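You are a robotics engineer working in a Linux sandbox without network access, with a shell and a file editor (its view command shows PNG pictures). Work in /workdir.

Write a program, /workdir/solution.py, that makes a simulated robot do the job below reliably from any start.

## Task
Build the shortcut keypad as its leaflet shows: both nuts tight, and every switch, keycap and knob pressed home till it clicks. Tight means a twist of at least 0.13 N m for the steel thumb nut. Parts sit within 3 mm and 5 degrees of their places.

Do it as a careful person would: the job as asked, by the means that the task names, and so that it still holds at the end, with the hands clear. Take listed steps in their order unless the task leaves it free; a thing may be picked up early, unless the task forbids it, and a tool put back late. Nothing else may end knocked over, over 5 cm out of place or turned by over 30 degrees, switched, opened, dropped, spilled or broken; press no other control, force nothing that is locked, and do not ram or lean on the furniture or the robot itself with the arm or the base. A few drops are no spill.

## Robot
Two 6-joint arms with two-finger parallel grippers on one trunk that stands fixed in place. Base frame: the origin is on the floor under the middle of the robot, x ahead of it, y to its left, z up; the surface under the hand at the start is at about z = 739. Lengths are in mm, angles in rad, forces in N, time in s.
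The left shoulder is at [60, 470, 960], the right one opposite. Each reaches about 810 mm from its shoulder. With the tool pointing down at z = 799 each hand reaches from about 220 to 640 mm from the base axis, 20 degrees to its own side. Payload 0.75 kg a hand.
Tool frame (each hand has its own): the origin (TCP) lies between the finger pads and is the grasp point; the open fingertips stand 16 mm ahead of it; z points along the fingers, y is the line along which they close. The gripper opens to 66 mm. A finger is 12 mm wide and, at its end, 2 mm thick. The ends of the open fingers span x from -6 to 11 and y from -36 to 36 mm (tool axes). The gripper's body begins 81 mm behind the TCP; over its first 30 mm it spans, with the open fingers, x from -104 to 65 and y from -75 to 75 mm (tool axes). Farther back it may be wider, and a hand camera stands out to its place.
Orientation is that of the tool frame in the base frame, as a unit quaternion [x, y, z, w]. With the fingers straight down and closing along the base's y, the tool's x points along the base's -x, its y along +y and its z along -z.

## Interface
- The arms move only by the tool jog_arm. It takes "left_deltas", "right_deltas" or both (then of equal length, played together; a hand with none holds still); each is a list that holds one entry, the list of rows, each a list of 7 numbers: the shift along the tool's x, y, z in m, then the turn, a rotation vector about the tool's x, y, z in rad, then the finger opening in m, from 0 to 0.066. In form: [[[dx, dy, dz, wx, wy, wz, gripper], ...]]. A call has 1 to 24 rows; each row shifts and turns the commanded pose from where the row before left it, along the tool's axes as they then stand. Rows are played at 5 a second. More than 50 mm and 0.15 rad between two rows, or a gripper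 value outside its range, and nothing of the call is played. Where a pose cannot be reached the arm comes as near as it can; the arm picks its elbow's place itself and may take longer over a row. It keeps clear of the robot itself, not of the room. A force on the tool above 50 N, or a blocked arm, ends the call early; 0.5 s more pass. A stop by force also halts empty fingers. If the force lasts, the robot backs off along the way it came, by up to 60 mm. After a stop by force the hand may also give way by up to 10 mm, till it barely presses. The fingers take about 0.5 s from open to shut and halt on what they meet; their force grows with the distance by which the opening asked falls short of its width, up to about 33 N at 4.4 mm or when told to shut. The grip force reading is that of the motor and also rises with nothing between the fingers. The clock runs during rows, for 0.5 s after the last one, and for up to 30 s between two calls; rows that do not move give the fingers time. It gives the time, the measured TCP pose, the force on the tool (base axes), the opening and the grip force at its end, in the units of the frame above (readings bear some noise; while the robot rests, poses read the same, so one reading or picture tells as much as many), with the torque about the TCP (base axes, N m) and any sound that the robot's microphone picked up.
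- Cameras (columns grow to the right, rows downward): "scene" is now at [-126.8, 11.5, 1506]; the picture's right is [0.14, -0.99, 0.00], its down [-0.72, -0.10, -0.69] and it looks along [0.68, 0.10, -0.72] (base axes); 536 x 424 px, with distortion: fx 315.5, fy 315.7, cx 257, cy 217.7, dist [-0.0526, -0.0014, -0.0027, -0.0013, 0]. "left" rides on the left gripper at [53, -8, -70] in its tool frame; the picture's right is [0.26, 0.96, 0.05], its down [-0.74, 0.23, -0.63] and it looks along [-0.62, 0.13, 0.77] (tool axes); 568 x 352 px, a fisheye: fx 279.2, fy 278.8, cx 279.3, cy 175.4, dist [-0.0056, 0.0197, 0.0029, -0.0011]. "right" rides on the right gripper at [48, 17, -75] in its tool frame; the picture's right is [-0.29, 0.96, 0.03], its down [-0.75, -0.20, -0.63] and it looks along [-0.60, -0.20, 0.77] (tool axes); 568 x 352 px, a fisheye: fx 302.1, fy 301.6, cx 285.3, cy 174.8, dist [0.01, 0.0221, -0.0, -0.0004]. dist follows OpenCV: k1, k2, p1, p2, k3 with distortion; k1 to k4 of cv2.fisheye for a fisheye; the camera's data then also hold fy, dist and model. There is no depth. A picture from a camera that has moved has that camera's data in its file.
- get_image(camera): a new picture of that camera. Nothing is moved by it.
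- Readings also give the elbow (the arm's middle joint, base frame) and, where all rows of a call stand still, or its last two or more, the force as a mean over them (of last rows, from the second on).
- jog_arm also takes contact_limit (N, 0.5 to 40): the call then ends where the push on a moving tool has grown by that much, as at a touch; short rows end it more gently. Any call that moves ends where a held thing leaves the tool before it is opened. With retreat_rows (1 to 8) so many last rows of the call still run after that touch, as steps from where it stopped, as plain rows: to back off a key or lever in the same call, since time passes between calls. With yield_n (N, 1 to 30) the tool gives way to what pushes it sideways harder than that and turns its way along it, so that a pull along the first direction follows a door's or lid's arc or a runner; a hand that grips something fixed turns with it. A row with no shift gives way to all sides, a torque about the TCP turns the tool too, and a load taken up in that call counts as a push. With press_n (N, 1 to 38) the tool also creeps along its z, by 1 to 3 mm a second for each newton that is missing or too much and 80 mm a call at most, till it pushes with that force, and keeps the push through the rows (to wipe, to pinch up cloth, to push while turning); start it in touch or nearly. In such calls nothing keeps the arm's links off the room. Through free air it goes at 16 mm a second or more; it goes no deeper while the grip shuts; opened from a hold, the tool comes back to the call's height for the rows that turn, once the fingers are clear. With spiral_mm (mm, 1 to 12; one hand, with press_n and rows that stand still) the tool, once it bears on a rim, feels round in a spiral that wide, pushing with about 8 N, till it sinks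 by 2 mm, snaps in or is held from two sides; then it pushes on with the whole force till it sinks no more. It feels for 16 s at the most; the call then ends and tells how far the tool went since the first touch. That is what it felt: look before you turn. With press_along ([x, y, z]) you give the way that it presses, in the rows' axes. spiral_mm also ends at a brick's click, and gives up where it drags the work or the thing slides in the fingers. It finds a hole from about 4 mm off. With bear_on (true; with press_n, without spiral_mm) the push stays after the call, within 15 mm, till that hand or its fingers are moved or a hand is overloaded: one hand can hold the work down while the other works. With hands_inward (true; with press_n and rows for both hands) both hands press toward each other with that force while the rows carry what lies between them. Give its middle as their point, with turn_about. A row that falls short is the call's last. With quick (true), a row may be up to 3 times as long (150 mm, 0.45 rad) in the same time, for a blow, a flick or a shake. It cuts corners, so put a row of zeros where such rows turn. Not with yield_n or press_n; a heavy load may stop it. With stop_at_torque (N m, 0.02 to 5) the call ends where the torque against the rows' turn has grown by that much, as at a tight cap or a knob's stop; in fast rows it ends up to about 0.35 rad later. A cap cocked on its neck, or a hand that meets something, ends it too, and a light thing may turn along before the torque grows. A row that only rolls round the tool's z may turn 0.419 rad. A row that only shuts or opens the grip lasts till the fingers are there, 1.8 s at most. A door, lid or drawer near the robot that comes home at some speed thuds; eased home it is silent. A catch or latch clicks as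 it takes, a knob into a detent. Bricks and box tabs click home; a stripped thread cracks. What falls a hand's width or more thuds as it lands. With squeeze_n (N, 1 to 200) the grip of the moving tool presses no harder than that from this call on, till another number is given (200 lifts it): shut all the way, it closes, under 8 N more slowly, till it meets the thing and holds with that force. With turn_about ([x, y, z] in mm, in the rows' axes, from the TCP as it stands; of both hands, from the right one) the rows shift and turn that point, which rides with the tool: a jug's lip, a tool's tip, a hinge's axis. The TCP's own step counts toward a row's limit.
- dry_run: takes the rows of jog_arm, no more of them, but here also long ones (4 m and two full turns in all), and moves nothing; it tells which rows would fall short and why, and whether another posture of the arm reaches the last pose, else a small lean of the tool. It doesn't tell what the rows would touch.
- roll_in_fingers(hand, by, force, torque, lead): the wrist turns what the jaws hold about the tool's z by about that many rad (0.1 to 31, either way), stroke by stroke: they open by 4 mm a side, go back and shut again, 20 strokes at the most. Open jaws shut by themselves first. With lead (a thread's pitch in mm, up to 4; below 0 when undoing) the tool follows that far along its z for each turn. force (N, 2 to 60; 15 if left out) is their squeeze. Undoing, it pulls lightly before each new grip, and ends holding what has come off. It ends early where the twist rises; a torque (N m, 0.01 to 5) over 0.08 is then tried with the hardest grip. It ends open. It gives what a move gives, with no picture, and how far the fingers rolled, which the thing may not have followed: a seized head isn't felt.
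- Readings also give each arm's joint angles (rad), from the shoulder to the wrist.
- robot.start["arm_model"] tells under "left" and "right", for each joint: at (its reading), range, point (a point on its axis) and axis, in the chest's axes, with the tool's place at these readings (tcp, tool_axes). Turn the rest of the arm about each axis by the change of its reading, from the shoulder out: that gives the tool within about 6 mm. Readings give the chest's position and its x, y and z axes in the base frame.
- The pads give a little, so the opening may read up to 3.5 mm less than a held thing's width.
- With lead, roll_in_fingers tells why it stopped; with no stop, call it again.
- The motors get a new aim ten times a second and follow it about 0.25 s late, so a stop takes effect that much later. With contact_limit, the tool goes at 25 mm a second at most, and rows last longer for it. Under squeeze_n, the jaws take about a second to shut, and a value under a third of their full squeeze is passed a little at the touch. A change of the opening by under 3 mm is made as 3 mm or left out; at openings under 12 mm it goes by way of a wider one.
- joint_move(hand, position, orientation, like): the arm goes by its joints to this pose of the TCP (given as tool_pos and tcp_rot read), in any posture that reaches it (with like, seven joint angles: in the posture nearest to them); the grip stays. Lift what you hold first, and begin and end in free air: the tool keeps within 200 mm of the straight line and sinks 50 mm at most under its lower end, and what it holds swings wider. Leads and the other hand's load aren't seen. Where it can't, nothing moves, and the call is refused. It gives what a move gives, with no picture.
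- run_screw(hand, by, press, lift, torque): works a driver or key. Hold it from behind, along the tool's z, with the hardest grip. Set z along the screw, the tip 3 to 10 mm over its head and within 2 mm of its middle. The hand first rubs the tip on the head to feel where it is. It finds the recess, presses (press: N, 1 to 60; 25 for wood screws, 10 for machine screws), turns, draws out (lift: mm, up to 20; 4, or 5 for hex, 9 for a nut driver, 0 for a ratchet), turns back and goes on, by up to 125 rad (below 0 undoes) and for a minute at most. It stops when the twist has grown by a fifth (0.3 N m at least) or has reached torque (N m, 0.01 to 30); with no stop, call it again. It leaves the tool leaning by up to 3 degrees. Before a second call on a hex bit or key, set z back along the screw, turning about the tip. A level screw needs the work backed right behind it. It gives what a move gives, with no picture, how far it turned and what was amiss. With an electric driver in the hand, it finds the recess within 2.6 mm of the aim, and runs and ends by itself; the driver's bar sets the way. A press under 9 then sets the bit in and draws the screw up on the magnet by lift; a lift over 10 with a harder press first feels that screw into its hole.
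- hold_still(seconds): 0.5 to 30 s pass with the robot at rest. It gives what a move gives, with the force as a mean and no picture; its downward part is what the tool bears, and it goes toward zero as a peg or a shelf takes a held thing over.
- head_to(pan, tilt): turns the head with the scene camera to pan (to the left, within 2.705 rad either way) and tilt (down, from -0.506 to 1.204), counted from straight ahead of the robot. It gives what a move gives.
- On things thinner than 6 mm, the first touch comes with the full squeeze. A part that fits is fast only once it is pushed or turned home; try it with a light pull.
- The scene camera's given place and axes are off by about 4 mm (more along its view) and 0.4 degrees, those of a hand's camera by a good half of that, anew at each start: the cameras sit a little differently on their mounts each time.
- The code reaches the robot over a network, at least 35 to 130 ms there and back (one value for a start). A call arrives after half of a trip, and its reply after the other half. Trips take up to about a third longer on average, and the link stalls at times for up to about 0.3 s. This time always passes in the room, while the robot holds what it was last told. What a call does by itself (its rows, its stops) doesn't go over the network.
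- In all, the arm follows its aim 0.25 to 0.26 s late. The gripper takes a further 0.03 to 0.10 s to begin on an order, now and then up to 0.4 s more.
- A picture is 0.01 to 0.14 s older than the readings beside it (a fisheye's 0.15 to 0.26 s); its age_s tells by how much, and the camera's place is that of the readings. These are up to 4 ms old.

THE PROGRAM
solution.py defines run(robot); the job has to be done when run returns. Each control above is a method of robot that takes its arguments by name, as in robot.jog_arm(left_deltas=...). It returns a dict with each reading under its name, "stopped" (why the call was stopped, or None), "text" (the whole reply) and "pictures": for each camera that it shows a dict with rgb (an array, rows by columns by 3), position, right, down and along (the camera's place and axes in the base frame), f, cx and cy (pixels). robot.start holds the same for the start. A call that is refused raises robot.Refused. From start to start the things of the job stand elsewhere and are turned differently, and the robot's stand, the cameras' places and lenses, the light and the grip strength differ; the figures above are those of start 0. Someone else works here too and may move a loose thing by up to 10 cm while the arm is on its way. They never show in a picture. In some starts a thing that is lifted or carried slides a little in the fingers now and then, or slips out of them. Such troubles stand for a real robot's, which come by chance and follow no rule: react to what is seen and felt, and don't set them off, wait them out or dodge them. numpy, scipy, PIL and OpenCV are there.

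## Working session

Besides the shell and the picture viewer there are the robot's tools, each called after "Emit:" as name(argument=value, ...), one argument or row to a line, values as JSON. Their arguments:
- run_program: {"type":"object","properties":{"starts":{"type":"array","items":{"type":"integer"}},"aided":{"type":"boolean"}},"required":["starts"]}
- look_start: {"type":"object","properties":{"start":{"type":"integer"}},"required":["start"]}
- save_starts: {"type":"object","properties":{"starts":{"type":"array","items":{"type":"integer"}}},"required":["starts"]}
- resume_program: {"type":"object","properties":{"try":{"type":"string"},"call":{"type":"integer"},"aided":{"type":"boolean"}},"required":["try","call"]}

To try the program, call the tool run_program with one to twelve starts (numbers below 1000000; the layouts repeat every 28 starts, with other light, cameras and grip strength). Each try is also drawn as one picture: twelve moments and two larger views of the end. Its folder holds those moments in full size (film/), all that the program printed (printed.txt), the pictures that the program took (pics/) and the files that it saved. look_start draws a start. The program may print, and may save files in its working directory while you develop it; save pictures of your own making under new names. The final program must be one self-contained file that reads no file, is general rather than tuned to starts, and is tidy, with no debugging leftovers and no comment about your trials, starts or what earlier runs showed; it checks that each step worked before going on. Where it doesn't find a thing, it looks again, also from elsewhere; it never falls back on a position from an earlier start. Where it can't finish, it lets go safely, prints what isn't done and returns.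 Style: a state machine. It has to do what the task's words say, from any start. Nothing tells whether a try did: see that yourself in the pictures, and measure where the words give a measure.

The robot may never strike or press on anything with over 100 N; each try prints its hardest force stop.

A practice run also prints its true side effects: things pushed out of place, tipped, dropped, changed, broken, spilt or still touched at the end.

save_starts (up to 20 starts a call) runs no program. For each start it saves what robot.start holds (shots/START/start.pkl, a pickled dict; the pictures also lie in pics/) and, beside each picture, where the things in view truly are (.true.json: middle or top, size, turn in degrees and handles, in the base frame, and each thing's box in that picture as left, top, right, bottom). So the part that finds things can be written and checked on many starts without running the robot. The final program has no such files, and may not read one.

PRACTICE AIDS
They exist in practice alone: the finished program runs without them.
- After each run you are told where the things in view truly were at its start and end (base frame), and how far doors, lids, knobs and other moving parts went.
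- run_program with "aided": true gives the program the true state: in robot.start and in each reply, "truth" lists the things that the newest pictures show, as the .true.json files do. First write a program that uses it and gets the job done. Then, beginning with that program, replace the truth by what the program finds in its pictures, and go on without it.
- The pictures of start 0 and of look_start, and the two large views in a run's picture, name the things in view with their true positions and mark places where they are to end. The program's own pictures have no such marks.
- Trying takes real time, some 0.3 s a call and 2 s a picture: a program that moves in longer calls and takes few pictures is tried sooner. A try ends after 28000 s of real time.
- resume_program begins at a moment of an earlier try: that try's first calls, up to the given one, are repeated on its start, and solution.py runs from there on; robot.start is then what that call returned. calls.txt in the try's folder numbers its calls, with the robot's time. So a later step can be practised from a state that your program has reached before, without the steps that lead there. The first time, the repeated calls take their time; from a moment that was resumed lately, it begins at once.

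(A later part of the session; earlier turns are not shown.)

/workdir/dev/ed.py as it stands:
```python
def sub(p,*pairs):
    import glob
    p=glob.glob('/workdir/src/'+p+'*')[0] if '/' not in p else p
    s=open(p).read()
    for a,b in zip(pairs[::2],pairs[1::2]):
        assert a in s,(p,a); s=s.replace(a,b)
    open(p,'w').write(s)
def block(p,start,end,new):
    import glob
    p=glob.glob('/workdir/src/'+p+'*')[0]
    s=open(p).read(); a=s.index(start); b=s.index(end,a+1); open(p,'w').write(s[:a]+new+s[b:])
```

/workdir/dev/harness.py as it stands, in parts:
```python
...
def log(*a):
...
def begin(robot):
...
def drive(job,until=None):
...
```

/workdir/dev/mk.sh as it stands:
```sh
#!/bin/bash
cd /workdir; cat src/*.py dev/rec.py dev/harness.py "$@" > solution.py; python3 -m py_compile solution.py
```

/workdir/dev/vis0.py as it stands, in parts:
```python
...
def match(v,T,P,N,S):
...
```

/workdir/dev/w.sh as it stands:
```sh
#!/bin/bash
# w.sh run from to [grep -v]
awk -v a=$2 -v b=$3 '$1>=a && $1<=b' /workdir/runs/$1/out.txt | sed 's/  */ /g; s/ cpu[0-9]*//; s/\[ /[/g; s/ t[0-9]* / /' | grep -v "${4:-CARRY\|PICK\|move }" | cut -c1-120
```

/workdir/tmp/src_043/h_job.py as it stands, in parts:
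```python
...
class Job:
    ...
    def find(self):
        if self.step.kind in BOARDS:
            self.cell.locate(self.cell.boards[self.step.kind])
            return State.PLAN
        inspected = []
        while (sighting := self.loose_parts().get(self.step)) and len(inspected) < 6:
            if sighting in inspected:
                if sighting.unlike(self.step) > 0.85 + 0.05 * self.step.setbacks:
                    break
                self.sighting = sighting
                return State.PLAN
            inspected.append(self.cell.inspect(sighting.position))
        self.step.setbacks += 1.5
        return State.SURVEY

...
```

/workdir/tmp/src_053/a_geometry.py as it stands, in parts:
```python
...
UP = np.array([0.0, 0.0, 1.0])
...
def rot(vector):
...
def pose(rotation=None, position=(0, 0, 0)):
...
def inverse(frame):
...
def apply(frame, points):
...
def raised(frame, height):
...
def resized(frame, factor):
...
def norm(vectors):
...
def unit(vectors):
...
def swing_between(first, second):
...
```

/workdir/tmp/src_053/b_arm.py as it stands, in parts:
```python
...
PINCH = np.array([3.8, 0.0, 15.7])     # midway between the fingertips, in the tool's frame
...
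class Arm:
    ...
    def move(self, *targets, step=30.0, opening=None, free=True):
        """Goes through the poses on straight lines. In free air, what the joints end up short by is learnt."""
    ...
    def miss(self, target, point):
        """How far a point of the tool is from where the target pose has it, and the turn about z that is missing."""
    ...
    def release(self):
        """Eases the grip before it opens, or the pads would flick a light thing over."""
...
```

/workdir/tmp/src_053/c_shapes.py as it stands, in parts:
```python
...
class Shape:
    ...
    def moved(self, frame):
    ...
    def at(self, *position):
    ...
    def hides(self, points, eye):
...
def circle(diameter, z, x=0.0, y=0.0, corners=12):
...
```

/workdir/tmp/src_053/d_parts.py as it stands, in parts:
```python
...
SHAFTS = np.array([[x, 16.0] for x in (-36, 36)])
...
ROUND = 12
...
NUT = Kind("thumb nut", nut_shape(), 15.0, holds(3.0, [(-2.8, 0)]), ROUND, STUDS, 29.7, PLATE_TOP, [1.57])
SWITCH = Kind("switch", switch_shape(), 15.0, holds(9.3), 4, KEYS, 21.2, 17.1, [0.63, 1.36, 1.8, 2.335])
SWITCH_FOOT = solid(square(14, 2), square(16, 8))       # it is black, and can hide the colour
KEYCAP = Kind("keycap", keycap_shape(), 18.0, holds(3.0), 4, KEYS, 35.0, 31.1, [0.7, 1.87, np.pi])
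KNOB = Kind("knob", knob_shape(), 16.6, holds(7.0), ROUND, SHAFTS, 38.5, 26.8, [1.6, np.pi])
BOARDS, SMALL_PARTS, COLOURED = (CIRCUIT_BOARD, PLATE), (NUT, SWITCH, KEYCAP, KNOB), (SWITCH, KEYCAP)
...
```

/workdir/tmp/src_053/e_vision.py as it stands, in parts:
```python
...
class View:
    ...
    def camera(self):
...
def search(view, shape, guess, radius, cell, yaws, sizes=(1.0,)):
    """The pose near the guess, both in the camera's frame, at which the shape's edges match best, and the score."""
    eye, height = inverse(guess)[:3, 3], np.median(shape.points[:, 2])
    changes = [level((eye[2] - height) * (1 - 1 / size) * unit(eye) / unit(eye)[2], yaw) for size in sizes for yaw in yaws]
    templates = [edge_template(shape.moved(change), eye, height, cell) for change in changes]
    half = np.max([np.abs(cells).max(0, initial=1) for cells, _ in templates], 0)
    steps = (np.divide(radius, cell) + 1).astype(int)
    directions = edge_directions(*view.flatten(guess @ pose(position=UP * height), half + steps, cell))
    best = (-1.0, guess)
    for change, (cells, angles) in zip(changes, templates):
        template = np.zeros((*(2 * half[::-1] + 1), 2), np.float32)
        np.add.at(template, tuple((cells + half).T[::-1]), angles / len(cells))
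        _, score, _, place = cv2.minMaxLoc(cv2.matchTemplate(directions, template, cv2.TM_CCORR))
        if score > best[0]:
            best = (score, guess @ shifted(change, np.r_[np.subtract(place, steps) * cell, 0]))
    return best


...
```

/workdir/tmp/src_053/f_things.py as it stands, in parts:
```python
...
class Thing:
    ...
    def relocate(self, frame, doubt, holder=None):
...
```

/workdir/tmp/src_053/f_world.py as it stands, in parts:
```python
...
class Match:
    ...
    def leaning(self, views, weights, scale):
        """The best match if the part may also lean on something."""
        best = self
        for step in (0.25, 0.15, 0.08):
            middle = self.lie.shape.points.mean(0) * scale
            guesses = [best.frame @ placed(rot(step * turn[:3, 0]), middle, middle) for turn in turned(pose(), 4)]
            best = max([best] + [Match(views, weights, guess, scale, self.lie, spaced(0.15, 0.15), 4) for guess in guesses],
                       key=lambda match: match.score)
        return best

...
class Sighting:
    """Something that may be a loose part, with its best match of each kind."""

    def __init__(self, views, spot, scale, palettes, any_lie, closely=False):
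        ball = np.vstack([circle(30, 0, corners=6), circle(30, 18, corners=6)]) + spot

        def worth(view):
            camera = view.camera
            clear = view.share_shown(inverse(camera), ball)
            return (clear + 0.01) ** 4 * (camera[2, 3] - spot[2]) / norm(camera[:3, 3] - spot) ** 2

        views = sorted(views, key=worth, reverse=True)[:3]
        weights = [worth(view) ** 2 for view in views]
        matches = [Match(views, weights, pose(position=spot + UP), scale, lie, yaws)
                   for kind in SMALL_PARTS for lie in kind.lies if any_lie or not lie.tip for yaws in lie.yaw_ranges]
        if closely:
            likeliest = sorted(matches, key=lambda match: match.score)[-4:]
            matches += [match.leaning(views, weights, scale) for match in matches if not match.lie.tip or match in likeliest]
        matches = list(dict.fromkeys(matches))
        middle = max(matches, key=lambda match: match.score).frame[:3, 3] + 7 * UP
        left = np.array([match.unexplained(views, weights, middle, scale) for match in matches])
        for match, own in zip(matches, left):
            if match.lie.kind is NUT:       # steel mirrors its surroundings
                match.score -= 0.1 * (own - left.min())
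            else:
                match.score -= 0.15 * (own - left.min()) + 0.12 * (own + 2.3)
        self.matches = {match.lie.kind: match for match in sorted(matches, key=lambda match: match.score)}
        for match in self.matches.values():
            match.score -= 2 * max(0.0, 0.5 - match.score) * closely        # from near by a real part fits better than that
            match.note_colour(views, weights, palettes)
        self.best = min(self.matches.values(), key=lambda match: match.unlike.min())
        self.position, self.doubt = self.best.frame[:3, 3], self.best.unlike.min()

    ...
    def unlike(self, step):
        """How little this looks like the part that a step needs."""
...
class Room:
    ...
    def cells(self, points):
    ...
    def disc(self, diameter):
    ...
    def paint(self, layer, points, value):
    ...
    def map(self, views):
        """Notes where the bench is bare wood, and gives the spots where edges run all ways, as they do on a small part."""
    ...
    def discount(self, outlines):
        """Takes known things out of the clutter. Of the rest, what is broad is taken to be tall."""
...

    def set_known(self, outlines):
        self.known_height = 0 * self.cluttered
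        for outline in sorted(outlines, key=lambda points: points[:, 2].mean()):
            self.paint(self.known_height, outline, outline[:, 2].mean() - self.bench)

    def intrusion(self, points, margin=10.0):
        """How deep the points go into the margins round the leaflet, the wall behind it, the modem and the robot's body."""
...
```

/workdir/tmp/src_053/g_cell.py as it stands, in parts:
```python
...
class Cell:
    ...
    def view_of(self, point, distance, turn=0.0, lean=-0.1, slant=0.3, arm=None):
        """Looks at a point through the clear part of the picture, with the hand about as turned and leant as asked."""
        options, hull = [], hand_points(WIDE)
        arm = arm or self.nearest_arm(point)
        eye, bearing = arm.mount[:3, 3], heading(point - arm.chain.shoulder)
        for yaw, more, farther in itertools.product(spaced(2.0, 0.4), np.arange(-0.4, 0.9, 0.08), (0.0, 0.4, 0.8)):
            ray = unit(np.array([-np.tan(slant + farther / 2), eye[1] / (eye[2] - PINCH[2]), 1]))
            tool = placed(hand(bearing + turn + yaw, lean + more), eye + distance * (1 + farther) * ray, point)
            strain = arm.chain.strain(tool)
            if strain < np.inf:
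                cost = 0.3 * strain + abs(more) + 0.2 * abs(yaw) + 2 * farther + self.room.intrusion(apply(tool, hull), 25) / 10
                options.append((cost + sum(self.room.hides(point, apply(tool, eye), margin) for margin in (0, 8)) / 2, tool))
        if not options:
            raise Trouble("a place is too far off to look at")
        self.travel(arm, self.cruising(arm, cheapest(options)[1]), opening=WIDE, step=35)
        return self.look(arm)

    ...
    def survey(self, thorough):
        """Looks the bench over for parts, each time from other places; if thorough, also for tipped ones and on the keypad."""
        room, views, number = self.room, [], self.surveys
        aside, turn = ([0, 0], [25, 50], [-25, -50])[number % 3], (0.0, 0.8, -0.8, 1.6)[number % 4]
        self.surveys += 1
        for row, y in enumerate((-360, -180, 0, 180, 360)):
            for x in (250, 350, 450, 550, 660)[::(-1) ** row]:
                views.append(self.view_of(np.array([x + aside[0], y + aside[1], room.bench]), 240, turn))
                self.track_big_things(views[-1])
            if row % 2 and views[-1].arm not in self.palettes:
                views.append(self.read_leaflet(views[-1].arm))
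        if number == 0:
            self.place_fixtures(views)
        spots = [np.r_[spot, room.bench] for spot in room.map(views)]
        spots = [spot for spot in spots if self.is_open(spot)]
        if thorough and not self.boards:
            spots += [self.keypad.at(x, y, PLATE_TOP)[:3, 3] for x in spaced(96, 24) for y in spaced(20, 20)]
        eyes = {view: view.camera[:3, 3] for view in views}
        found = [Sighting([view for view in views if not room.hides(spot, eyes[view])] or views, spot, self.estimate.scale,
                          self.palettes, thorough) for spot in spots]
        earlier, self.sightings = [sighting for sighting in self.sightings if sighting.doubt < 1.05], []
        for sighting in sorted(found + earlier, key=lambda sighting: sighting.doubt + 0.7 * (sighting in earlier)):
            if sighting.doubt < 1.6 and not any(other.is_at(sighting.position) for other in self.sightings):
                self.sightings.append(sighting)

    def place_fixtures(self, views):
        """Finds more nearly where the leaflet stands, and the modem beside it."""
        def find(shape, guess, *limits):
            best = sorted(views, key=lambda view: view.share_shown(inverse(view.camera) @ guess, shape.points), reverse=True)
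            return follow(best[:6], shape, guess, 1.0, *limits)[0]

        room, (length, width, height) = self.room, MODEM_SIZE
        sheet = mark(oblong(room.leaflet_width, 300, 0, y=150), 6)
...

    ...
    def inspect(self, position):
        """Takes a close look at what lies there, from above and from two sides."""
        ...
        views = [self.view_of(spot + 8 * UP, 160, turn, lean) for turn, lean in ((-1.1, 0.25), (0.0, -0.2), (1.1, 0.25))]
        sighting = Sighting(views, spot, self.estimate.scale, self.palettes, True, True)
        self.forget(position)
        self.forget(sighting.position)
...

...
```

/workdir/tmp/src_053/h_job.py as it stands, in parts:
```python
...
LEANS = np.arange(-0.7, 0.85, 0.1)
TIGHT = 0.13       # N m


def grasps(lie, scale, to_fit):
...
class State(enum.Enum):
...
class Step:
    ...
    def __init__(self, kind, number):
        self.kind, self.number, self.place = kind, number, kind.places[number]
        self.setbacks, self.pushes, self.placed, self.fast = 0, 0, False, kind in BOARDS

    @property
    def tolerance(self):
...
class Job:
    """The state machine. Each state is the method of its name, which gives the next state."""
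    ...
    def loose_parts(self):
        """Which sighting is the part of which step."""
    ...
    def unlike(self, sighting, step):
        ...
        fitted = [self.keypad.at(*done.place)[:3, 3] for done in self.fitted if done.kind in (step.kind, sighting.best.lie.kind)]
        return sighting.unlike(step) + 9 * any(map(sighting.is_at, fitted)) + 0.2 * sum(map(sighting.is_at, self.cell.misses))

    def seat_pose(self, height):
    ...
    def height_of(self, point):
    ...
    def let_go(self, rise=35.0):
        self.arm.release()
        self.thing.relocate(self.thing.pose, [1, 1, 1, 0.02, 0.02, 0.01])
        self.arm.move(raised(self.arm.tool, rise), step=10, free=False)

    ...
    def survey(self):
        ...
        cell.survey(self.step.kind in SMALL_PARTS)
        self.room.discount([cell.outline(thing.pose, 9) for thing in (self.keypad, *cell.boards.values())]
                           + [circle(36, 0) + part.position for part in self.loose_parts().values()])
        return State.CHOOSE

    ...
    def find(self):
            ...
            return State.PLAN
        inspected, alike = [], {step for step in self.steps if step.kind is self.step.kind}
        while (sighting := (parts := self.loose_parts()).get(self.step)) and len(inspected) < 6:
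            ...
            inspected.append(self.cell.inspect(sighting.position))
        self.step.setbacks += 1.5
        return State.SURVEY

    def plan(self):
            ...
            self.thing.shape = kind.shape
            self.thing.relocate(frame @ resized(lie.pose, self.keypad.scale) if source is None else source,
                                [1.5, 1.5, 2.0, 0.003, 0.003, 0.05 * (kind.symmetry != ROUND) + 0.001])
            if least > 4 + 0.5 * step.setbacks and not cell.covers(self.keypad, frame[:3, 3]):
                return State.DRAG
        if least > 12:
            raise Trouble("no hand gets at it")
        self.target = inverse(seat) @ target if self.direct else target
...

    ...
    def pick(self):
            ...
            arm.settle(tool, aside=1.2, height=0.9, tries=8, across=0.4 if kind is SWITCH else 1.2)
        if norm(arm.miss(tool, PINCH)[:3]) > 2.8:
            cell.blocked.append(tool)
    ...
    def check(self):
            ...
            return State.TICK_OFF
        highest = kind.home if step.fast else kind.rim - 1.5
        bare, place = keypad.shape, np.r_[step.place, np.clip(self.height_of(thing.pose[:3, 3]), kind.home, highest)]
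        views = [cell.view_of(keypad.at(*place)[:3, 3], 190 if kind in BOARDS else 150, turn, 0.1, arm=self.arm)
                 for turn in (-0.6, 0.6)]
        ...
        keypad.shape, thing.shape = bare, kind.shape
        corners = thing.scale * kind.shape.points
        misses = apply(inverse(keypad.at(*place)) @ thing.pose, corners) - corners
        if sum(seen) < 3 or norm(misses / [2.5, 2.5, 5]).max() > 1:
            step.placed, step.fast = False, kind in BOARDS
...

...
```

View /workdir/tmp/m.png

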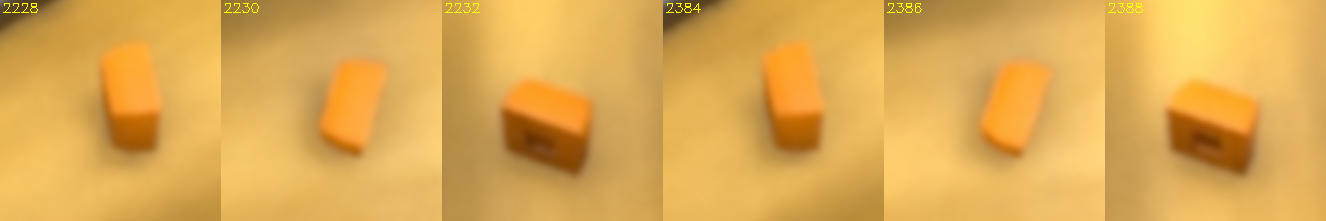

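```bash
cd /workdir && cat > tmp/e.py <<'E'
exec(open('dev/ed.py').read())
sub('e_vision.py','''    eye, height = inverse(guess)[:3, 3], np.median(shape.points[:, 2])
''','''    eye, height = inverse(guess)[:3, 3], np.median(shape.points[:, 2])
    if abs(unit(eye - height * UP)[2]) < 0.3:       # the shape's own level is seen nearly edge on
        facing = pose(rot(swing_between(UP, unit(eye))))
        score, found = search(view, shape.moved(inverse(facing)), guess @ facing, radius, cell, [0], sizes)
        return score, found @ inverse(facing)
''')
sub('d_parts','[0.63, 1.36, 1.8, 2.335])','[0.63, 1.36, 1.8, 2.335, np.pi])','[0.7, 1.87, np.pi])','[0.7, 1.58, 1.87, np.pi])')
sub('f_world','for step in (0.25, 0.15, 0.08):','for step in (0.4, 0.25, 0.15, 0.08):',
'match.score -= 2 * max(0.0, 0.5 - match.score) * closely        #','match.score -= 1.5 * max(0.0, 0.42 - match.score) * closely     #',
'''    def set_known(self, outlines):''','''    def taken_up(self, outlines):
        """A test of whether a spot is at the clutter as it is now, or in one of these outlines."""
        layer = cv2.dilate((self.cluttered > 0.5).astype(np.uint8), self.disc(14))
        for outline in outlines:
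            self.paint(layer, outline, 1)
        return layer

    def set_known(self, outlines):''')
sub('f_world','"""A test of whether a spot is at the clutter as it is now, or in one of these outlines."""','"""The cells at the clutter as it is now, or in one of these outlines."""')
sub('g_cell','sum(self.room.hides(point, apply(tool, eye), margin) for margin in (0, 8)) / 2','2 * sum(self.room.hides(point, apply(tool, eye), margin) for margin in (0, 8))',
'''        eyes = {view: view.camera[:3, 3] for view in views}
        found = [Sighting([view for view in views if not room.hides(spot, eyes[view])] or views, spot, self.estimate.scale,
                          self.palettes, thorough) for spot in spots]
''','''        found = [self.sighting(views, spot, thorough) for spot in spots]
''',
'''    def place_fixtures(self, views):''','''    def sighting(self, views, spot, any_lie, closely=False):
        views = [view for view in views if not self.room.hides(spot, view.camera[:3, 3])] or views
        return Sighting(views, spot, self.estimate.scale, self.palettes, any_lie, closely)

    def place_fixtures(self, views):''',
'sighting = Sighting(views, spot, self.estimate.scale, self.palettes, True, True)','sighting = self.sighting(views, spot, True, True)')
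sub('f_world','any_lie, closely=False):','any_lie, closely):')
sub('h_job','''        self.setbacks, self.pushes, self.placed, self.fast = 0, 0, False, kind in BOARDS
''','''        self.setbacks, self.pushes, self.placed, self.fast = 0, 0, False, kind in BOARDS
        self.others = None      # the bench's cells where other things were while its part was plainly seen
''',
'''        return sighting.unlike(step) + 9 * any(map(sighting.is_at, fitted)) + 0.2 * sum(map(sighting.is_at, self.cell.misses))
''','''        other = step.others is not None and step.others[tuple(self.room.cells(sighting.position)[::-1])]
        return (sighting.unlike(step) + 9 * any(map(sighting.is_at, fitted)) + 0.5 * other
                + 0.2 * sum(map(sighting.is_at, self.cell.misses)))

    def may_be_mistaken(self, parts):
        """Whether this step's part could as well be that of another colour, which has not been plainly seen."""
        step, sighting = self.step, parts[self.step]
        unseen = [other for other in self.steps if other not in parts or self.unlike(parts[other], other) > PLAINLY]
        return step.kind in COLOURED and any(sighting.unlike(other) < sighting.unlike(step) + 0.5
                                             for other in unseen if other.kind is step.kind and other is not step)
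''',
'TIGHT = 0.13       # N m\n','TIGHT = 0.13       # N m\nPLAINLY = 0.75     # a thing that is less unlike a part than this is plainly that part\n',
'''        self.arm.release()
        self.thing.relocate(self.thing.pose, [1, 1, 1, 0.02, 0.02, 0.01])
''','''        frame = self.thing.pose
        self.arm.release()
        self.thing.relocate(frame, [1, 1, 1, 0.02, 0.02, 0.01])
''',
'''        self.room.discount([cell.outline(thing.pose, 9) for thing in (self.keypad, *cell.boards.values())]
                           + [circle(36, 0) + part.position for part in self.loose_parts().values()])
''','''        parts = self.loose_parts()
        self.room.discount([cell.outline(thing.pose, 9) for thing in (self.keypad, *cell.boards.values())]
                           + [circle(36, 0) + part.position for part in parts.values()])
        others = self.room.taken_up([apply(self.keypad.at(*at), circle(18, 0)) for at in SHAFTS])
        for step, part in parts.items():
            if self.unlike(part, step) < PLAINLY:
                step.others = others
''',
'''        corners = thing.scale * kind.shape.points
        misses = apply(inverse(keypad.at(*place)) @ thing.pose, corners) - corners
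''','''        corners = thing.scale * kind.shape.points
        misses = apply(inverse(keypad.at(*nearest_place())) @ thing.pose, corners) - corners
''',
'''        highest = kind.home if step.fast else kind.rim - 1.5
        bare, place = keypad.shape, np.r_[step.place, np.clip(self.height_of(thing.pose[:3, 3]), kind.home, highest)]
''','''
        def nearest_place():
            return np.r_[step.place, np.clip(self.height_of(thing.pose[:3, 3]), kind.home, kind.home if step.fast else kind.rim - 1.5)]

        bare, place = keypad.shape, nearest_place()
''',
'''            self.thing.relocate(frame @ resized(lie.pose, self.keypad.scale) if source is None else source,
                                [1.5, 1.5, 2.0, 0.003, 0.003, 0.05 * (kind.symmetry != ROUND) + 0.001])
''','''            self.thing.relocate(frame @ resized(lie.pose, self.keypad.scale) if source is None else source,
                                [1.5, 1.5, 2.0, *[0.04 if lie.tip else 0.003] * 2, 0.05 * (kind.symmetry != ROUND) + 0.001])
            if kind is NUT and lie.stands and norm((frame - seat)[:2, 3]) < 4:      # it may have caught the thread
                step.placed = True
                return State.TIGHTEN
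''',
"if norm(arm.miss(tool, PINCH)[:3]) > 2.8:","if norm(arm.miss(tool, PINCH)[:3]) > 2.8 + (0 if self.direct else self.step.setbacks):")
block('h_job','        inspected, alike = [], {','        self.step.setbacks += 1.5','''        inspected = []
        while (sighting := (parts := self.loose_parts()).get(self.step)) and len(inspected) < 6:
            if sighting in inspected:
                doubtful = self.unlike(sighting, self.step) > self.step.tolerance
                if doubtful or self.kept_free is None and self.step.setbacks < 4 and self.may_be_mistaken(parts):
                    break
                self.sighting = sighting
                return State.PLAN
            inspected.append(self.cell.inspect(sighting.position))
''')
E
python3 tmp/e.py; echo "Step.others=None" >> dev/rp.py; echo "Step.others=None" >> dev/harness.py; python3 dev/insp.py 053_start59 3 1433 1668 1695 1851 2232 2388 854 1179 1791 1858 1785 1777 648
```

```text
switch 0.56 tip0.0 [373.5 -46.4   1.1] col2 0.70 => switch 0.54 tip0.0 [373.5 -46.5   1.1] col2 0.74 tilt 0 ('orange k', 1.0, 0) 648 3.5s
thumb nut -0.09 tip0.0 [475.9 -39.   12.9] col1 2.37 => switch 0.25 tip3.1 [478.1 -36.9  13.8] col1 1.61 tilt 14 [] 854 3.1s
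switch -0.09 tip1.8 [477.4  31.5  11.4] col7 2.33 => switch 0.17 tip3.1 [472.   30.6  13.7] col1 1.75 tilt 5 [] 1179 3.6s
switch 0.04 tip2.3 [471.8 -15.3  20.2] col5 1.59 => switch 0.52 tip2.3 [469.7 -15.5  22.6] col5 0.64 tilt 33 ('green ke', 17.0, 0) 1433 3.3s
switch 0.29 tip2.3 [474.2 -11.5  20.6] col5 1.10 => thumb nut 0.29 tip0.0 [473.6 -10.3  24.7] col1 1.90 tilt 16 ('pink key', 15.0, 138) 1668 3.1s
thumb nut 0.08 tip1.6 [476.1  -9.9  20.5] col1 2.32 => switch 0.20 tip0.0 [474.1  -7.1  20.9] col7 1.99 tilt 23 ('pink key', 15.0, 138) 1695 3.2s
switch 0.29 tip0.0 [ 192.2 -393.4    0.3] col7 1.68 => switch 0.44 tip0.0 [ 192.2 -393.7   -1.3] col7 1.39 tilt 0 [] 1777 3.4s
knob 0.25 tip1.6 [498.5 166.6  -3.5] col1 1.28 => switch 0.72 tip3.1 [497.3 166.3   0.9] col1 0.67 tilt 0 ('yellow k', 1.0, 180) 1785 2.9s
thumb nut -0.07 tip0.0 [470.9  36.2  11.1] col1 2.51 => thumb nut 0.43 tip1.6 [476.2  35.6  14. ] col1 1.21 tilt 23 [] 1791 3.9s
thumb nut 0.11 tip1.6 [475.6 -10.8  21.3] col1 2.25 => thumb nut 0.31 tip1.6 [476.3  -9.9  20.3] col1 1.84 tilt 0 ('green ke', 17.0, 0) 1851 3.6s
thumb nut 0.04 tip1.6 [471.9  36.   15.6] col1 2.52 => thumb nut 0.24 tip1.6 [477.1  35.3   6.1] col1 1.73 tilt 14 [] 1858 3.9s
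thumb nut 0.25 tip1.6 [ 399.1 -132.7    8.1] col1 2.56 => keycap 0.68 tip1.6 [ 398.6 -132.2    0.8] col2 0.69 tilt 0 ('orange k', 0.0, 90) 2232 3.6s
thumb nut 0.30 tip1.6 [ 399.1 -132.5    7.4] col1 2.45 => keycap 0.67 tip1.6 [ 398.9 -132.2    0.4] col2 0.69 tilt 0 ('orange k', 0.0, 90) 2388 3.5s
```

```bash
cd /workdir && cat > tmp/e.py <<'E'
exec(open('dev/ed.py').read())
sub('f_world','''            likeliest = sorted(matches, key=lambda match: match.score)[-4:]
            matches += [match.leaning(views, weights, scale) for match in matches if not match.lie.tip or match in likeliest]
''','''            likely = max(match.score for match in matches) - 0.15
            matches += [match.leaning(views, weights, scale) for match in matches if not match.lie.tip or match.score > likely]
''')
E
python3 tmp/e.py; python3 dev/insp.py 053_start59 3 1433 1668 1695 1851 2232 854 1179 1791 1858 1785 1777 648 553; cat dev/ex20.py; cat dev/ex13.py
```

```text
switch 0.93 tip0.0 [282.7 366.8   0.2] col1 0.22 => switch 0.93 tip0.0 [282.6 366.8   0.2] col1 0.22 tilt 0 ('blue key', 0.0, 0) 553 2.7s
switch 0.56 tip0.0 [373.5 -46.4   1.1] col2 0.70 => switch 0.54 tip0.0 [373.5 -46.5   1.1] col2 0.74 tilt 0 ('orange k', 1.0, 0) 648 3.1s
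thumb nut -0.09 tip0.0 [475.9 -39.   12.9] col1 2.37 => thumb nut 0.39 tip1.6 [477.5 -36.1  18.6] col1 1.62 tilt 26 [] 854 8.0s
switch -0.09 tip1.8 [477.4  31.5  11.4] col7 2.33 => switch 0.19 tip2.3 [471.3  35.9  16.7] col1 1.72 tilt 46 [] 1179 8.1s
switch 0.04 tip2.3 [471.8 -15.3  20.2] col5 1.59 => switch 0.52 tip2.3 [469.7 -15.5  22.6] col5 0.64 tilt 33 ('green ke', 17.0, 0) 1433 8.6s
switch 0.29 tip2.3 [474.2 -11.5  20.6] col5 1.10 => switch 0.49 tip2.3 [470.3 -15.4  22. ] col5 0.70 tilt 29 ('pink key', 15.0, 138) 1668 9.7s
thumb nut 0.08 tip1.6 [476.1  -9.9  20.5] col1 2.32 => switch 0.44 tip2.3 [472.4 -13.3  22. ] col5 0.87 tilt 30 ('pink key', 15.0, 138) 1695 8.8s
switch 0.29 tip0.0 [ 192.2 -393.4    0.3] col7 1.68 => switch 0.44 tip0.0 [ 192.2 -393.7   -1.3] col7 1.39 tilt 0 [] 1777 3.6s
knob 0.25 tip1.6 [498.5 166.6  -3.5] col1 1.28 => switch 0.72 tip3.1 [497.3 166.3   0.9] col1 0.67 tilt 0 ('yellow k', 1.0, 180) 1785 2.8s
thumb nut -0.07 tip0.0 [470.9  36.2  11.1] col1 2.51 => thumb nut 0.33 tip1.6 [476.2  35.6  14. ] col1 1.42 tilt 23 [] 1791 7.9s
thumb nut 0.11 tip1.6 [475.6 -10.8  21.3] col1 2.25 => switch 0.42 tip2.3 [476.2  -6.6  22.2] col5 0.89 tilt 33 ('green ke', 17.0, 0) 1851 8.9s
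thumb nut 0.04 tip1.6 [471.9  36.   15.6] col1 2.52 => thumb nut 0.23 tip1.6 [477.1  35.3   6.1] col1 1.74 tilt 14 [] 1858 8.9s
thumb nut 0.25 tip1.6 [ 399.1 -132.7    8.1] col1 2.56 => keycap 0.68 tip1.6 [ 398.6 -132.2    0.8] col2 0.69 tilt 0 ('orange k', 0.0, 90) 2232 2.7s


import random
RNG=random.Random(1); CY=[0,0]
def raw(arm,opening,n=1,**k):
    rows=[r for _ in range(n) for r in arm.rows_to(arm.aim,opening)]
    r=ROBOT.jog_arm(**{arm.side+'_deltas':[rows]},**k); arm.note(r)
def set_down(self):
    cell, arm, thing = self.cell, self.arm, self.thing
    cell.travel(arm, raised(self.target @ inverse(thing.frame), 15))
    cell.look_at_work(arm, thing, False)
    tool, point = self.target @ inverse(thing.frame), thing.frame[:3, 3]
    arm.move(raised(tool, 3), step=5)
    arm.peck(tool, point, 3)
    v=CY[1]%4; CY[1]+=1; z0=thing.pose[2,3]; g0=arm.gap
    if v in (0,1): arm.settle(raised(arm.tool, 0.8), point, 1.5, 0.5, 3)
    if v==3: arm.press(point,-0.3)
    dz=thing.pose[2,3]-z0
    if v: raw(arm,0,2,squeeze_n=1)
    position = thing.pose[:3, 3]; mid=apply(thing.pose,thing.shape.points.mean(0)); t0=tilt_of(thing.pose); g1=arm.gap
    self.let_go()
    if v: raw(arm,arm.opening,squeeze_n=200)
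    s=cell.inspect(position); P=s.best.frame@s.best.lie.pose
    log('## REL v%d'%v,self.step.kind.name,'z%.1f dz%.1f gap %.1f %.1f'%(z0-self.target[2,3],dz,g0,g1),'tilt %.0f -> %.0f'%(np.degrees(t0),np.degrees(tilt_of(P))),'moved %.0f'%norm((apply(P,thing.shape.points.mean(0))-mid)[:2]),brief(tru(self.step.kind.name,mid)))
    self.step.setbacks += 0.5
    return State.RECOVER if self.target is self.source else State.CHOOSE
Job.set_down=set_down
def until(j):
    if j.state is State.CHOOSE and j.steps[0].kind in BOARDS:
        sw=[s for s in j.steps if s.kind is SWITCH]; L=j.loose_parts()
        sw.sort(key=lambda s:L[s].position[0] if s in L else 999)
        j.steps=sw+[s for s in j.steps if s.kind in (NUT,KEYCAP,KNOB)]
        for s in j.steps: s.setbacks=0.01
    if ROBOT.n>800: return True
    if j.state is State.CHOOSE and j.step.setbacks>=6 and j.step is j.steps[0]:
        log('## GAVE UP',j.step); j.step.setbacks=0.01; j.steps.append(j.steps.pop(0))
    if j.state is State.CARRY:
        log('## READY',j.step,j.step.setbacks); j.step.setbacks=0.01; CY[0]+=1
        arm,kind=j.arm,j.step.kind; lie=kind.lies[CY[0]%2]
        opts=[at@resized(lie.pose,j.keypad.scale)@pose(rot_z(np.pi/2*q)) for spot in j.room.free_spots(arm,arm) for at in turned(pose(position=spot),ROUND) for q in range(4)]
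        hull=hand_points(30)
        def cost(t):
            tool=t@inverse(j.thing.frame)
            return arm.chain.strain(tool)+j.room.hindrance(tool,hull)+5*abs(tool[2,1])+0.5*np.arccos(-tool[2,2])**2+0.7*abs(t[:2,2]@unit(t[:3,3]-arm.chain.shoulder)[:2])
        j.target=min(opts,key=cost); j.direct=False
        return State.SET_DOWN
def run(robot):
    drive(Job(begin(robot)), until)
def until(j):
    if j.state is State.PRESS: j.cell.look_at_work(j.arm,j.thing)
    return j.step.setbacks>=2.5 or j.step.number>=3
def run(robot):
    j=resume(robot,'048_start49',656,'PRESS'); j.state=State.ROCK; drive(j,until)
```

```bash
cd /workdir && cat > dev/ex21.py <<'E'


def until(j):
    if j.state is State.CHOOSE and j.steps and j.steps[0].kind in BOARDS:
        j.steps=[s for s in j.steps if s.kind in SMALL_PARTS]; L=j.loose_parts()
        j.steps.sort(key=lambda s:-j.room.intrusion(L[s].position[None]+[[0,0,10],[0,0,60]],60) if s in L else -999)
        log('## ORDER',[(str(s),L[s].position.round() if s in L else None) for s in j.steps[:4]]); j.step=j.steps[0]; j.count=0
    if ROBOT.n>450: return True
    if j.state is State.CARRY:
        log('## READY',j.step,j.step.setbacks); j.count+=1
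        if j.count>=2: return True
        j.arm.move(raised(j.arm.tool,-24),step=5); j.let_go(); j.steps.append(j.steps.pop(0)); j.cell.inspect(j.thing.pose[:3,3]); return State.CHOOSE
def run(robot):
    drive(Job(begin(robot)), until)
E
dev/mk.sh dev/ex21.py
```

```text
(no output)
```

Emit:
run_program(
  starts=[56,68],
  aided=true,
)

```text
start 56: the program ran to its end; ended at 892 s after 454 calls; force stops 0; side effects: none; picture: runs/054_start56/film.png
truly, at the start (base frame, mm): keypad base middle [575.0, 106.0, 753.0], turned -76.0 degrees; keypad circuit board middle [401.0, -58.0, 749.0], turned -91.0 degrees; switch plate middle [367.0, 244.0, 762.0], turned -75.0 degrees; steel thumb nut middle [446.0, 207.0, 744.0], turned 48.0 degrees; steel thumb nut middle [393.0, 99.0, 744.0], turned -71.0 degrees; pink key switch middle [510.0, 263.0, 748.0], turned -145.0 degrees; orange key switch middle [465.0, 1.0, 748.0], turned -21.0 degrees; yellow key switch middle [437.0, 255.0, 748.0], turned 15.0 degrees; red key switch middle [591.0, 410.0, 748.0], turned 41.0 degrees; green key switch middle [428.0, 313.0, 748.0], turned -95.0 degrees; blue key switch middle [308.0, 205.0, 748.0], turned -52.0 degrees; white key switch middle [424.0, 392.0, 748.0], turned 22.0 degrees; pink keycap middle [600.0, 325.0, 744.0], turned 82.0 degrees; orange keycap middle [612.0, -80.0, 744.0], turned 96.0 degrees; yellow keycap middle [476.0, -33.0, 744.0], turned 4.0 degrees; red keycap middle [565.0, -49.0, 744.0], turned -130.0 degrees
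truly, at the end (base frame, mm): keypad base middle [575.0, 106.0, 753.0], turned -76.0 degrees; keypad circuit board middle [403.0, -115.0, 749.0], turned -91.0 degrees; switch plate middle [367.0, 244.0, 762.0], turned -75.0 degrees; steel thumb nut middle [446.0, 207.0, 744.0], turned 48.0 degrees; steel thumb nut middle [393.0, 99.0, 744.0], turned -71.0 degrees; pink key switch middle [510.0, 263.0, 748.0], turned -145.0 degrees; orange key switch middle [465.0, 1.0, 748.0], turned -21.0 degrees; blue key switch middle [308.0, 205.0, 748.0], turned -52.0 degrees; pink keycap middle [344.0, 77.0, 744.0], turned -19.0 degrees; yellow keycap middle [476.0, -33.0, 744.0], turned 4.0 degrees; green keycap middle [462.0, 118.0, 744.0], turned -80.0 degrees; blue keycap middle [493.0, -101.0, 744.0], turned -108.0 degrees; white keycap middle [708.0, -216.0, 744.0], turned 16.0 degrees; black knob middle [482.0, 53.0, 747.0], turned 65.0 degrees; black knob middle [521.0, -201.0, 747.0], turned 45.0 degrees; blue network plug middle [636.0, -278.0, 745.0], turned -122.0 degrees

start 68: the program ran to its end; ended at 551 s after 305 calls; force stops 0; side effects: kp switch pink is still touched; picture: runs/054_start68/film.png
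truly, at the start (base frame, mm): keypad base middle [455.0, 37.0, 742.0], turned -86.0 degrees; keypad circuit board middle [310.0, 190.0, 747.0], turned -94.0 degrees; switch plate middle [322.0, -120.0, 740.0], turned -85.0 degrees; steel thumb nut middle [656.0, -302.0, 732.0], turned 126.0 degrees; steel thumb nut middle [348.0, 267.0, 732.0], turned 89.0 degrees; green key switch middle [540.0, 15.0, 736.0], turned -168.0 degrees; yellow key switch middle [555.0, 354.0, 736.0], turned 112.0 degrees; red key switch middle [360.0, 152.0, 736.0], turned 42.0 degrees; blue key switch middle [474.0, 265.0, 742.0], turned 57.0 degrees; pink key switch middle [617.0, 305.0, 736.0], turned -91.0 degrees; green keycap middle [486.0, -251.0, 732.0], turned 65.0 degrees; orange keycap middle [567.0, -258.0, 732.0], turned 89.0 degrees; yellow keycap middle [518.0, 94.0, 732.0], turned -51.0 degrees; red keycap middle [545.0, -43.0, 732.0], turned 89.0 degrees; blue keycap middle [436.0, -187.0, 732.0], turned 176.0 degrees; pink keycap middle [550.0, -115.0, 732.0], turned -117.0 degrees
truly, at the end (base frame, mm): keypad base middle [455.0, 37.0, 742.0], turned -86.0 degrees; keypad circuit board middle [310.0, 190.0, 747.0], turned -94.0 degrees; switch plate middle [322.0, -120.0, 740.0], turned -85.0 degrees; steel thumb nut middle [348.0, 267.0, 732.0], turned 89.0 degrees; yellow key switch middle [555.0, 354.0, 736.0], turned 112.0 degrees; red key switch middle [360.0, 152.0, 736.0], turned 42.0 degrees; blue key switch middle [474.0, 265.0, 742.0], turned 57.0 degrees; pink key switch middle [615.0, 307.0, 759.0], turned -91.0 degrees; white key switch middle [489.0, 354.0, 736.0], turned 153.0 degrees; blue keycap middle [436.0, -187.0, 732.0], turned 176.0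 degrees; white keycap middle [339.0, 14.0, 732.0], turned 83.0 degrees; black knob middle [250.0, 70.0, 735.0], turned 39.0 degrees; switch rack middle [472.0, 243.0, 731.0], turned -78.0 degrees; power lead middle [400.0, -493.0, 730.0]; blue network lead middle [451.0, -399.0, 731.0]; power plug middle [501.0, -457.0, 733.0], turned -95.0 degrees
```

```bash
cd /workdir; for s in 56 68; do dev/w.sh 054_start$s 85 500 zzz| cut -c1-120 | head -50; echo; done
```

```text
132 parts 18 of 68 missing [] worst 0.49 scale 0.959
132 ## ORDER [('keycap 1', array([606., 324., 739.])), ('keycap 7', array([711., -219., 739.])), ('keycap 2', array([616
132 FIND keycap 1
138 inspect keycap 0.65 tip0.0 [605.8 323.5 0.5] col1 0.58
138 PLAN left via [350. 78.] lean 0.60 at [603. 323. 759.] hind 0.52
138 PICK keycap 1
145 gap 16.7
147 fit part s0.26 v0.62 m1.0 [-2.8 -1.5 2. -0.5 -0.1 0.5]
147 fit part s0.55 v0.53 m2.9 [0.2 -1.5 0.5 -7.6 -1.8 12.9]
147 at [231.4 -427.6 -746. -3. 10.9 -158. ] | pink keyc 600 325 z23 yaw108 tilt1
147 SET_DOWN keycap 1
150 at [407.9 -121.9 -755.7 -0.1 0.1 76.6] | pink keyc 345 77 z13 yaw-18 tilt8
161 inspect keycap 0.64 tip0.0 [350. 75.7 -0.5] col1 0.57
161 FIND keycap 1
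167 inspect keycap 0.66 tip0.0 [349.6 76.1 -1. ] col1 0.54
167 PLAN left direct lean -0.10 at [354. 75. 757.] hind 0.00
167 PICK keycap 1
175 gap 16.7
177 at [-40.6 217.2 23.7 4. 1.5 -122.9] | pink keyc 343 78 z24 yaw-19 tilt1
177 ## READY keycap 1 0.5
187 inspect keycap 0.69 tip0.0 [349.3 76.4 -0.4] col1 0.48
187 FIND keycap 7
194 inspect keycap 0.67 tip0.0 [711.5 -219.2 0.3] col7 0.42
194 DRAG keycap 7
197 gap 0.0
208 inspect keycap 0.71 tip0.0 [711.8 -218.2 0.9] col7 0.35
214 inspect switch -0.38 tip1.4 [688.5 -229.6 13.4] col7 2.85
214 FIND keycap 7
220 inspect keycap 0.70 tip0.0 [712.7 -218.7 -0.1] col7 0.34
220 DRAG keycap 7
223 gap 0.0
234 inspect keycap 0.71 tip0.0 [711.8 -218.4 0.4] col7 0.30
240 inspect thumb nut -0.44 tip0.0 [675.2 -232.1 -3.7] col1 3.19
240 FIND keycap 7
246 inspect keycap 0.68 tip0.0 [712.1 -218.3 0.5] col7 0.38
246 DRAG keycap 7
249 gap 0.0
259 inspect keycap 0.72 tip0.0 [711.4 -218.3 0.4] col7 0.31
265 inspect switch -0.60 tip1.4 [689.7 -236. 2.8] col3 3.29
265 FIND keycap 7
271 inspect keycap 0.71 tip0.0 [712. -218.5 0.1] col7 0.35
271 DRAG keycap 7
274 gap 0.0
285 inspect keycap 0.69 tip0.0 [712.4 -218.3 0.1] col7 0.36
291 inspect keycap -0.45 tip1.6 [697.3 -232.1 -5. ] col3 2.99
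291 FIND keycap 7
297 inspect keycap 0.73 tip0.0 [712.2 -218.3 0.2] col7 0.28
297 DRAG keycap 7
300 gap 0.0
313 inspect keycap 0.70 tip0.0 [712. -218.3 0.1] col7 0.34

94 parts 18 of 69 missing [] worst 0.98 scale 0.926
94 ## ORDER [('switch 2', array([590., 262., 737.])), ('switch 6', array([617., 305., 733.])), ('thumb nut 2', array([65
94 FIND switch 2
101 inspect switch 0.51 tip0.0 [588.1 263.1 4.4] col2 0.77
101 PLAN left direct lean -0.20 at [583. 262. 763.] hind 0.57
101 PICK switch 2
104 fit part s0.45 v1.00 m0.7 [1. 0.6 -2. -0. -0. 1.9]
106 fit part s0.17 v1.00 m0.3 [-0.3 -0.2 0.8 0. -0. -0. ]
106 fit part s0.17 v1.00 m0.1 [-0.1 -0.2 0.3 -0. 0. -0. ]
107 move left [583. 262. 763.] miss [5.6 5.6 -0.6]
108 fit part s0.22 v1.00 m4.3 [-7.7 6.7 5.9 -0. 0. -0.2]
108 fit part s0.22 v1.00 m3.1 [-7.6 6.8 5.4 0. 0. -0.2]
111 move left [583. 262. 763.] miss [4.9 9.2 -2.2]
113 move left [583. 262. 763.] miss [5.4 11.6 -0. ]
115 move left [583. 262. 763.] miss [6. 10.4 0.6]
117 move left [583. 262. 763.] miss [5. 11.6 -0.4]
119 move left [583. 262. 763.] miss [6.5 7.9 1.9]
121 move left [583. 262. 763.] miss [3.5 11.2 -3.5]
122 unsettled [5.26 4.78 -0.64 0.01]
122 !! switch 2: the hand does not get down to it
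122 RECOVER switch 2
124 move left [577. 256. 821.] miss [-10.9 -14.4 0.5]
127 move left [405. 42. 908.] miss [-15.1 -9.7 6.4]
128 FIND switch 2
135 inspect keycap 0.44 tip1.9 [594.8 237.3 11.6] col7 0.81
135 SURVEY switch 2
189 parts 18 of 72 missing [] worst 1.07 scale 0.926
189 FIND switch 2
195 inspect switch 0.78 tip1.8 [581.3 298. 0.7] col2 0.24
195 PLAN left via [488. 416.] lean -0.20 at [580. 305. 754.] hind 0.02
195 PICK switch 2
196 move left [580. 305. 799.] miss [2.5 -0.8 4. ]
206 gap 13.7
208 at [748.2 703.6 -99.1 79.7 1.4 16.6] | orange ke 582 298 z23 yaw11 tilt101
208 SET_DOWN switch 2
211 at [779.6 818.5 -186.2 -84.5 0.4 -19.5] | orange ke 486 425 z11 yaw179 tilt101
222 inspect switch 0.80 tip1.8 [486.6 424.5 1.3] col2 0.29
222 FIND switch 2
228 inspect switch 0.80 tip1.8 [486.5 424.5 1.3] col2 0.23
228 PLAN left via [488. 419.] lean 0.60 at [487. 430. 756.] hind 0.01
228 PICK switch 2
238 gap 13.3
240 at [131.7 819.7 -832.4 -82.5 53.6 32.3] | orange ke 488 425 z22 yaw179 tilt101
240 SET_DOWN switch 2
242 at [142.4 821.9 -847.1 -50.7 0.2 69.9] | orange ke 488 424 z11 yaw180 tilt35
253 inspect switch 0.81 tip0.0 [487.3 419.4 0.8] col2 0.17
253 FIND switch 2
259 inspect switch 0.81 tip0.6 [486.9 424.1 0.4] col2 0.18
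259 PLAN left direct lean -0.63 at [487. 437. 752.] hind 0.02
259 PICK switch 2
```

```bash
cd /workdir && python3 dev/calls.py 054_start56 194-203 | cut -c1-140; dev/w.sh 054_start56 313 500 zzz| cut -c1-120 | grep -v "inspect\|FIND"; python3 dev/show.py 054_start56 2 1.0 190 192 194 196
```

```text
194 pic [ 590.  -176.6  851.2] 0.206 ([575.0, 106.0, 753.0], -76.0, 0)
195 t 360.1 right 21 rows [  -14.9    34.4    36.6    61.4  -159.5 -1606. ] -> [680.5, -220.5, 779.6] [-10.2, -5.4, 4.4] 29.9 ([575.0, 106.0
196 pic [ 613.9 -259.   815.3] 0.198 ([575.0, 106.0, 753.0], -76.0, 0)
197 t 361.3 right 1 rows [0. 0. 0. 0. 0. 0.] -> [681.3, -219.7, 781.0] [-5.2, -3.0, 2.4] 0.0 ([575.0, 106.0, 753.0], -76.0, 0)
198 t 363.4 right 7 rows [ 0.7  2.1 26.2 -5.7  4.4 -0. ] -> [699.6, -219.9, 761.3] [-11.9, -6.3, 4.2] 0.0 ([575.0, 106.0, 753.0], -76.0, 0)
199 t 364.4 right 2 rows [-3.3 -9.4 -7.3 13.9 -2.3 -1.7] -> [698.8, -220.7, 761.2] [-3.9, -3.2, 0.2] 0.0 ([575.0, 106.0, 753.0], -76.0, 0)
200 t 366.9 right 9 rows [  4.4  24.2  14.2 -20.    8.4  -9. ] -> [699.7, -220.2, 757.6] [1.7, 1.0, 5.0] 0.0 ([575.0, 106.0, 753.0], -76.0, 
201 t 371.1 right 18 rows [  2.   11.7 -50.3  26.1 -16.   17.3] -> [648.1, -222.3, 751.6] [10.8, 4.4, -5.1] 0.0 ([575.0, 106.0, 753.0], -76.
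202 t 372.9 right 6 rows [  0.3 -28.1 -24.6  -3.2   4.8   1.9] -> [647.8, -222.0, 785.9] [9.7, 5.2, -6.8] 0.0 ([575.0, 106.0, 753.0], -76.0,
203 t 377.0 right 17 rows [ -26.6    3.5   -2.5  -42.9  221.6 1744.1] -> [668.7, -196.0, 822.6] [-16.1, -10.4, 1.8] 66.0 ([575.0, 106.0, 753
325 DRAG keycap 7
328 gap 0.0
354 DRAG keycap 7
357 gap 0.0
364 unsettled [-0.55 0.45 -1.8 0. ]
385 DRAG keycap 7
388 gap 0.0
410 DRAG keycap 7
413 gap 0.0
435 DRAG keycap 7
438 gap 0.0
454 END
[190, 192, 194, 196]
```

View /workdir/tmp/m.png

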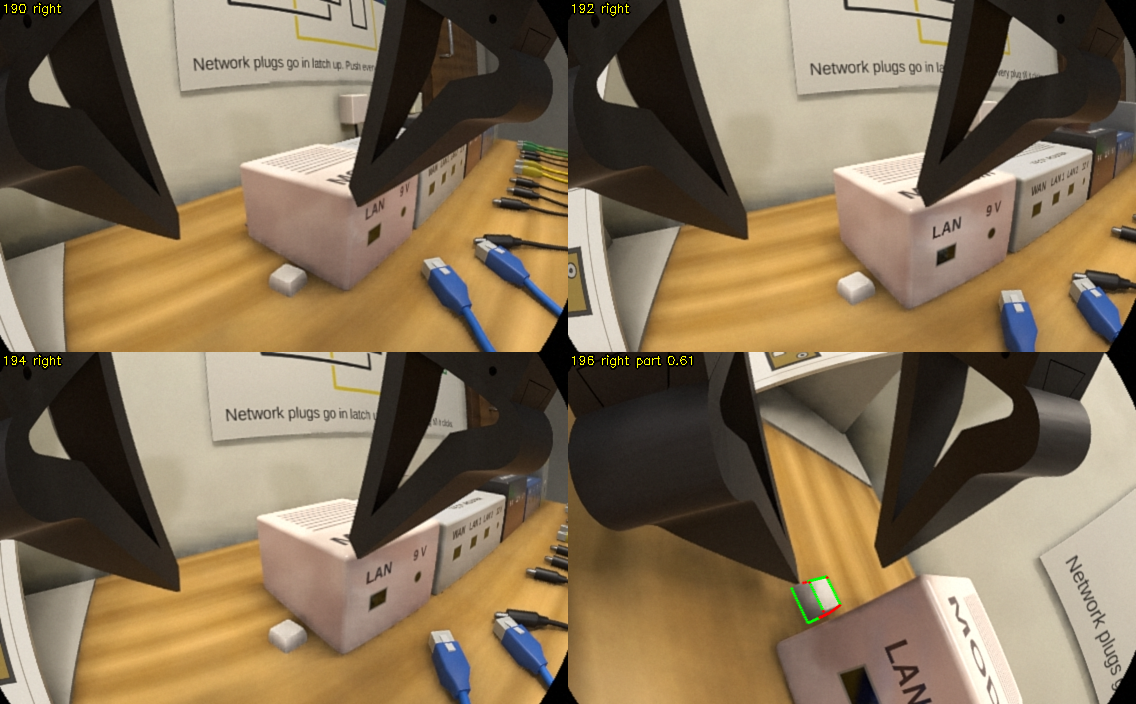

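```bash
cd /workdir && python3 dev/calls.py 054_start68 102-110 | cut -c1-130; python3 dev/show.py 054_start68 3 0.8 97 99 101 104 106 108
```

```text
102 t 193.1 left 21 rows [ -18.3   89.3  -23.5  368.8  197.2 1779.9] -> [511.0, 232.1, 809.6] [-1.4, -0.9, -4.2] 28.1 ([455.0, 37.
103 t 197.7 left 20 rows [  41.1   23.3   62.9  117.5 -388.3 1838.4] -> [583.5, 262.5, 799.8] [0.7, -0.7, 4.1] 28.1 ([455.0, 37.0,
104 pic [616.9 279.3 877.6] 0.248 ([455.0, 37.0, 742.0], -86.0, 0)
105 t 199.5 left 5 rows [ -6.3   2.7  22.    6.   -0.6 -25.4] -> [582.6, 261.4, 778.2] [2.8, -1.5, 3.6] 28.1 ([455.0, 37.0, 742.0]
106 pic [615.5 279.  856.1] 0.254 ([455.0, 37.0, 742.0], -86.0, 0)
107 t 201.6 left 6 rows [-3.5 -1.9 21.6 -0.3 -1.  -5.4] -> [577.6, 256.7, 756.3] [-10.9, -0.9, 10.4] 27.7 ([455.0, 37.0, 742.0], -
108 pic [611.7 273.9 832.9] 0.236 ([455.0, 37.0, 742.0], -86.0, 0)
109 t 202.8 left 2 rows [ 1.6  3.1 -1.5 21.8 20.9  8.1] -> [576.4, 253.2, 754.3] [-21.5, 4.6, 8.9] 27.7 ([455.0, 37.0, 742.0], -86
110 t 203.8 left 2 rows [ 1.   0.2  0.2 28.5 24.5  5.3] -> [576.8, 251.6, 755.1] [-17.6, 1.5, 10.6] 27.7 ([455.0, 37.0, 742.0], -8
[101, 104, 106, 108]
```

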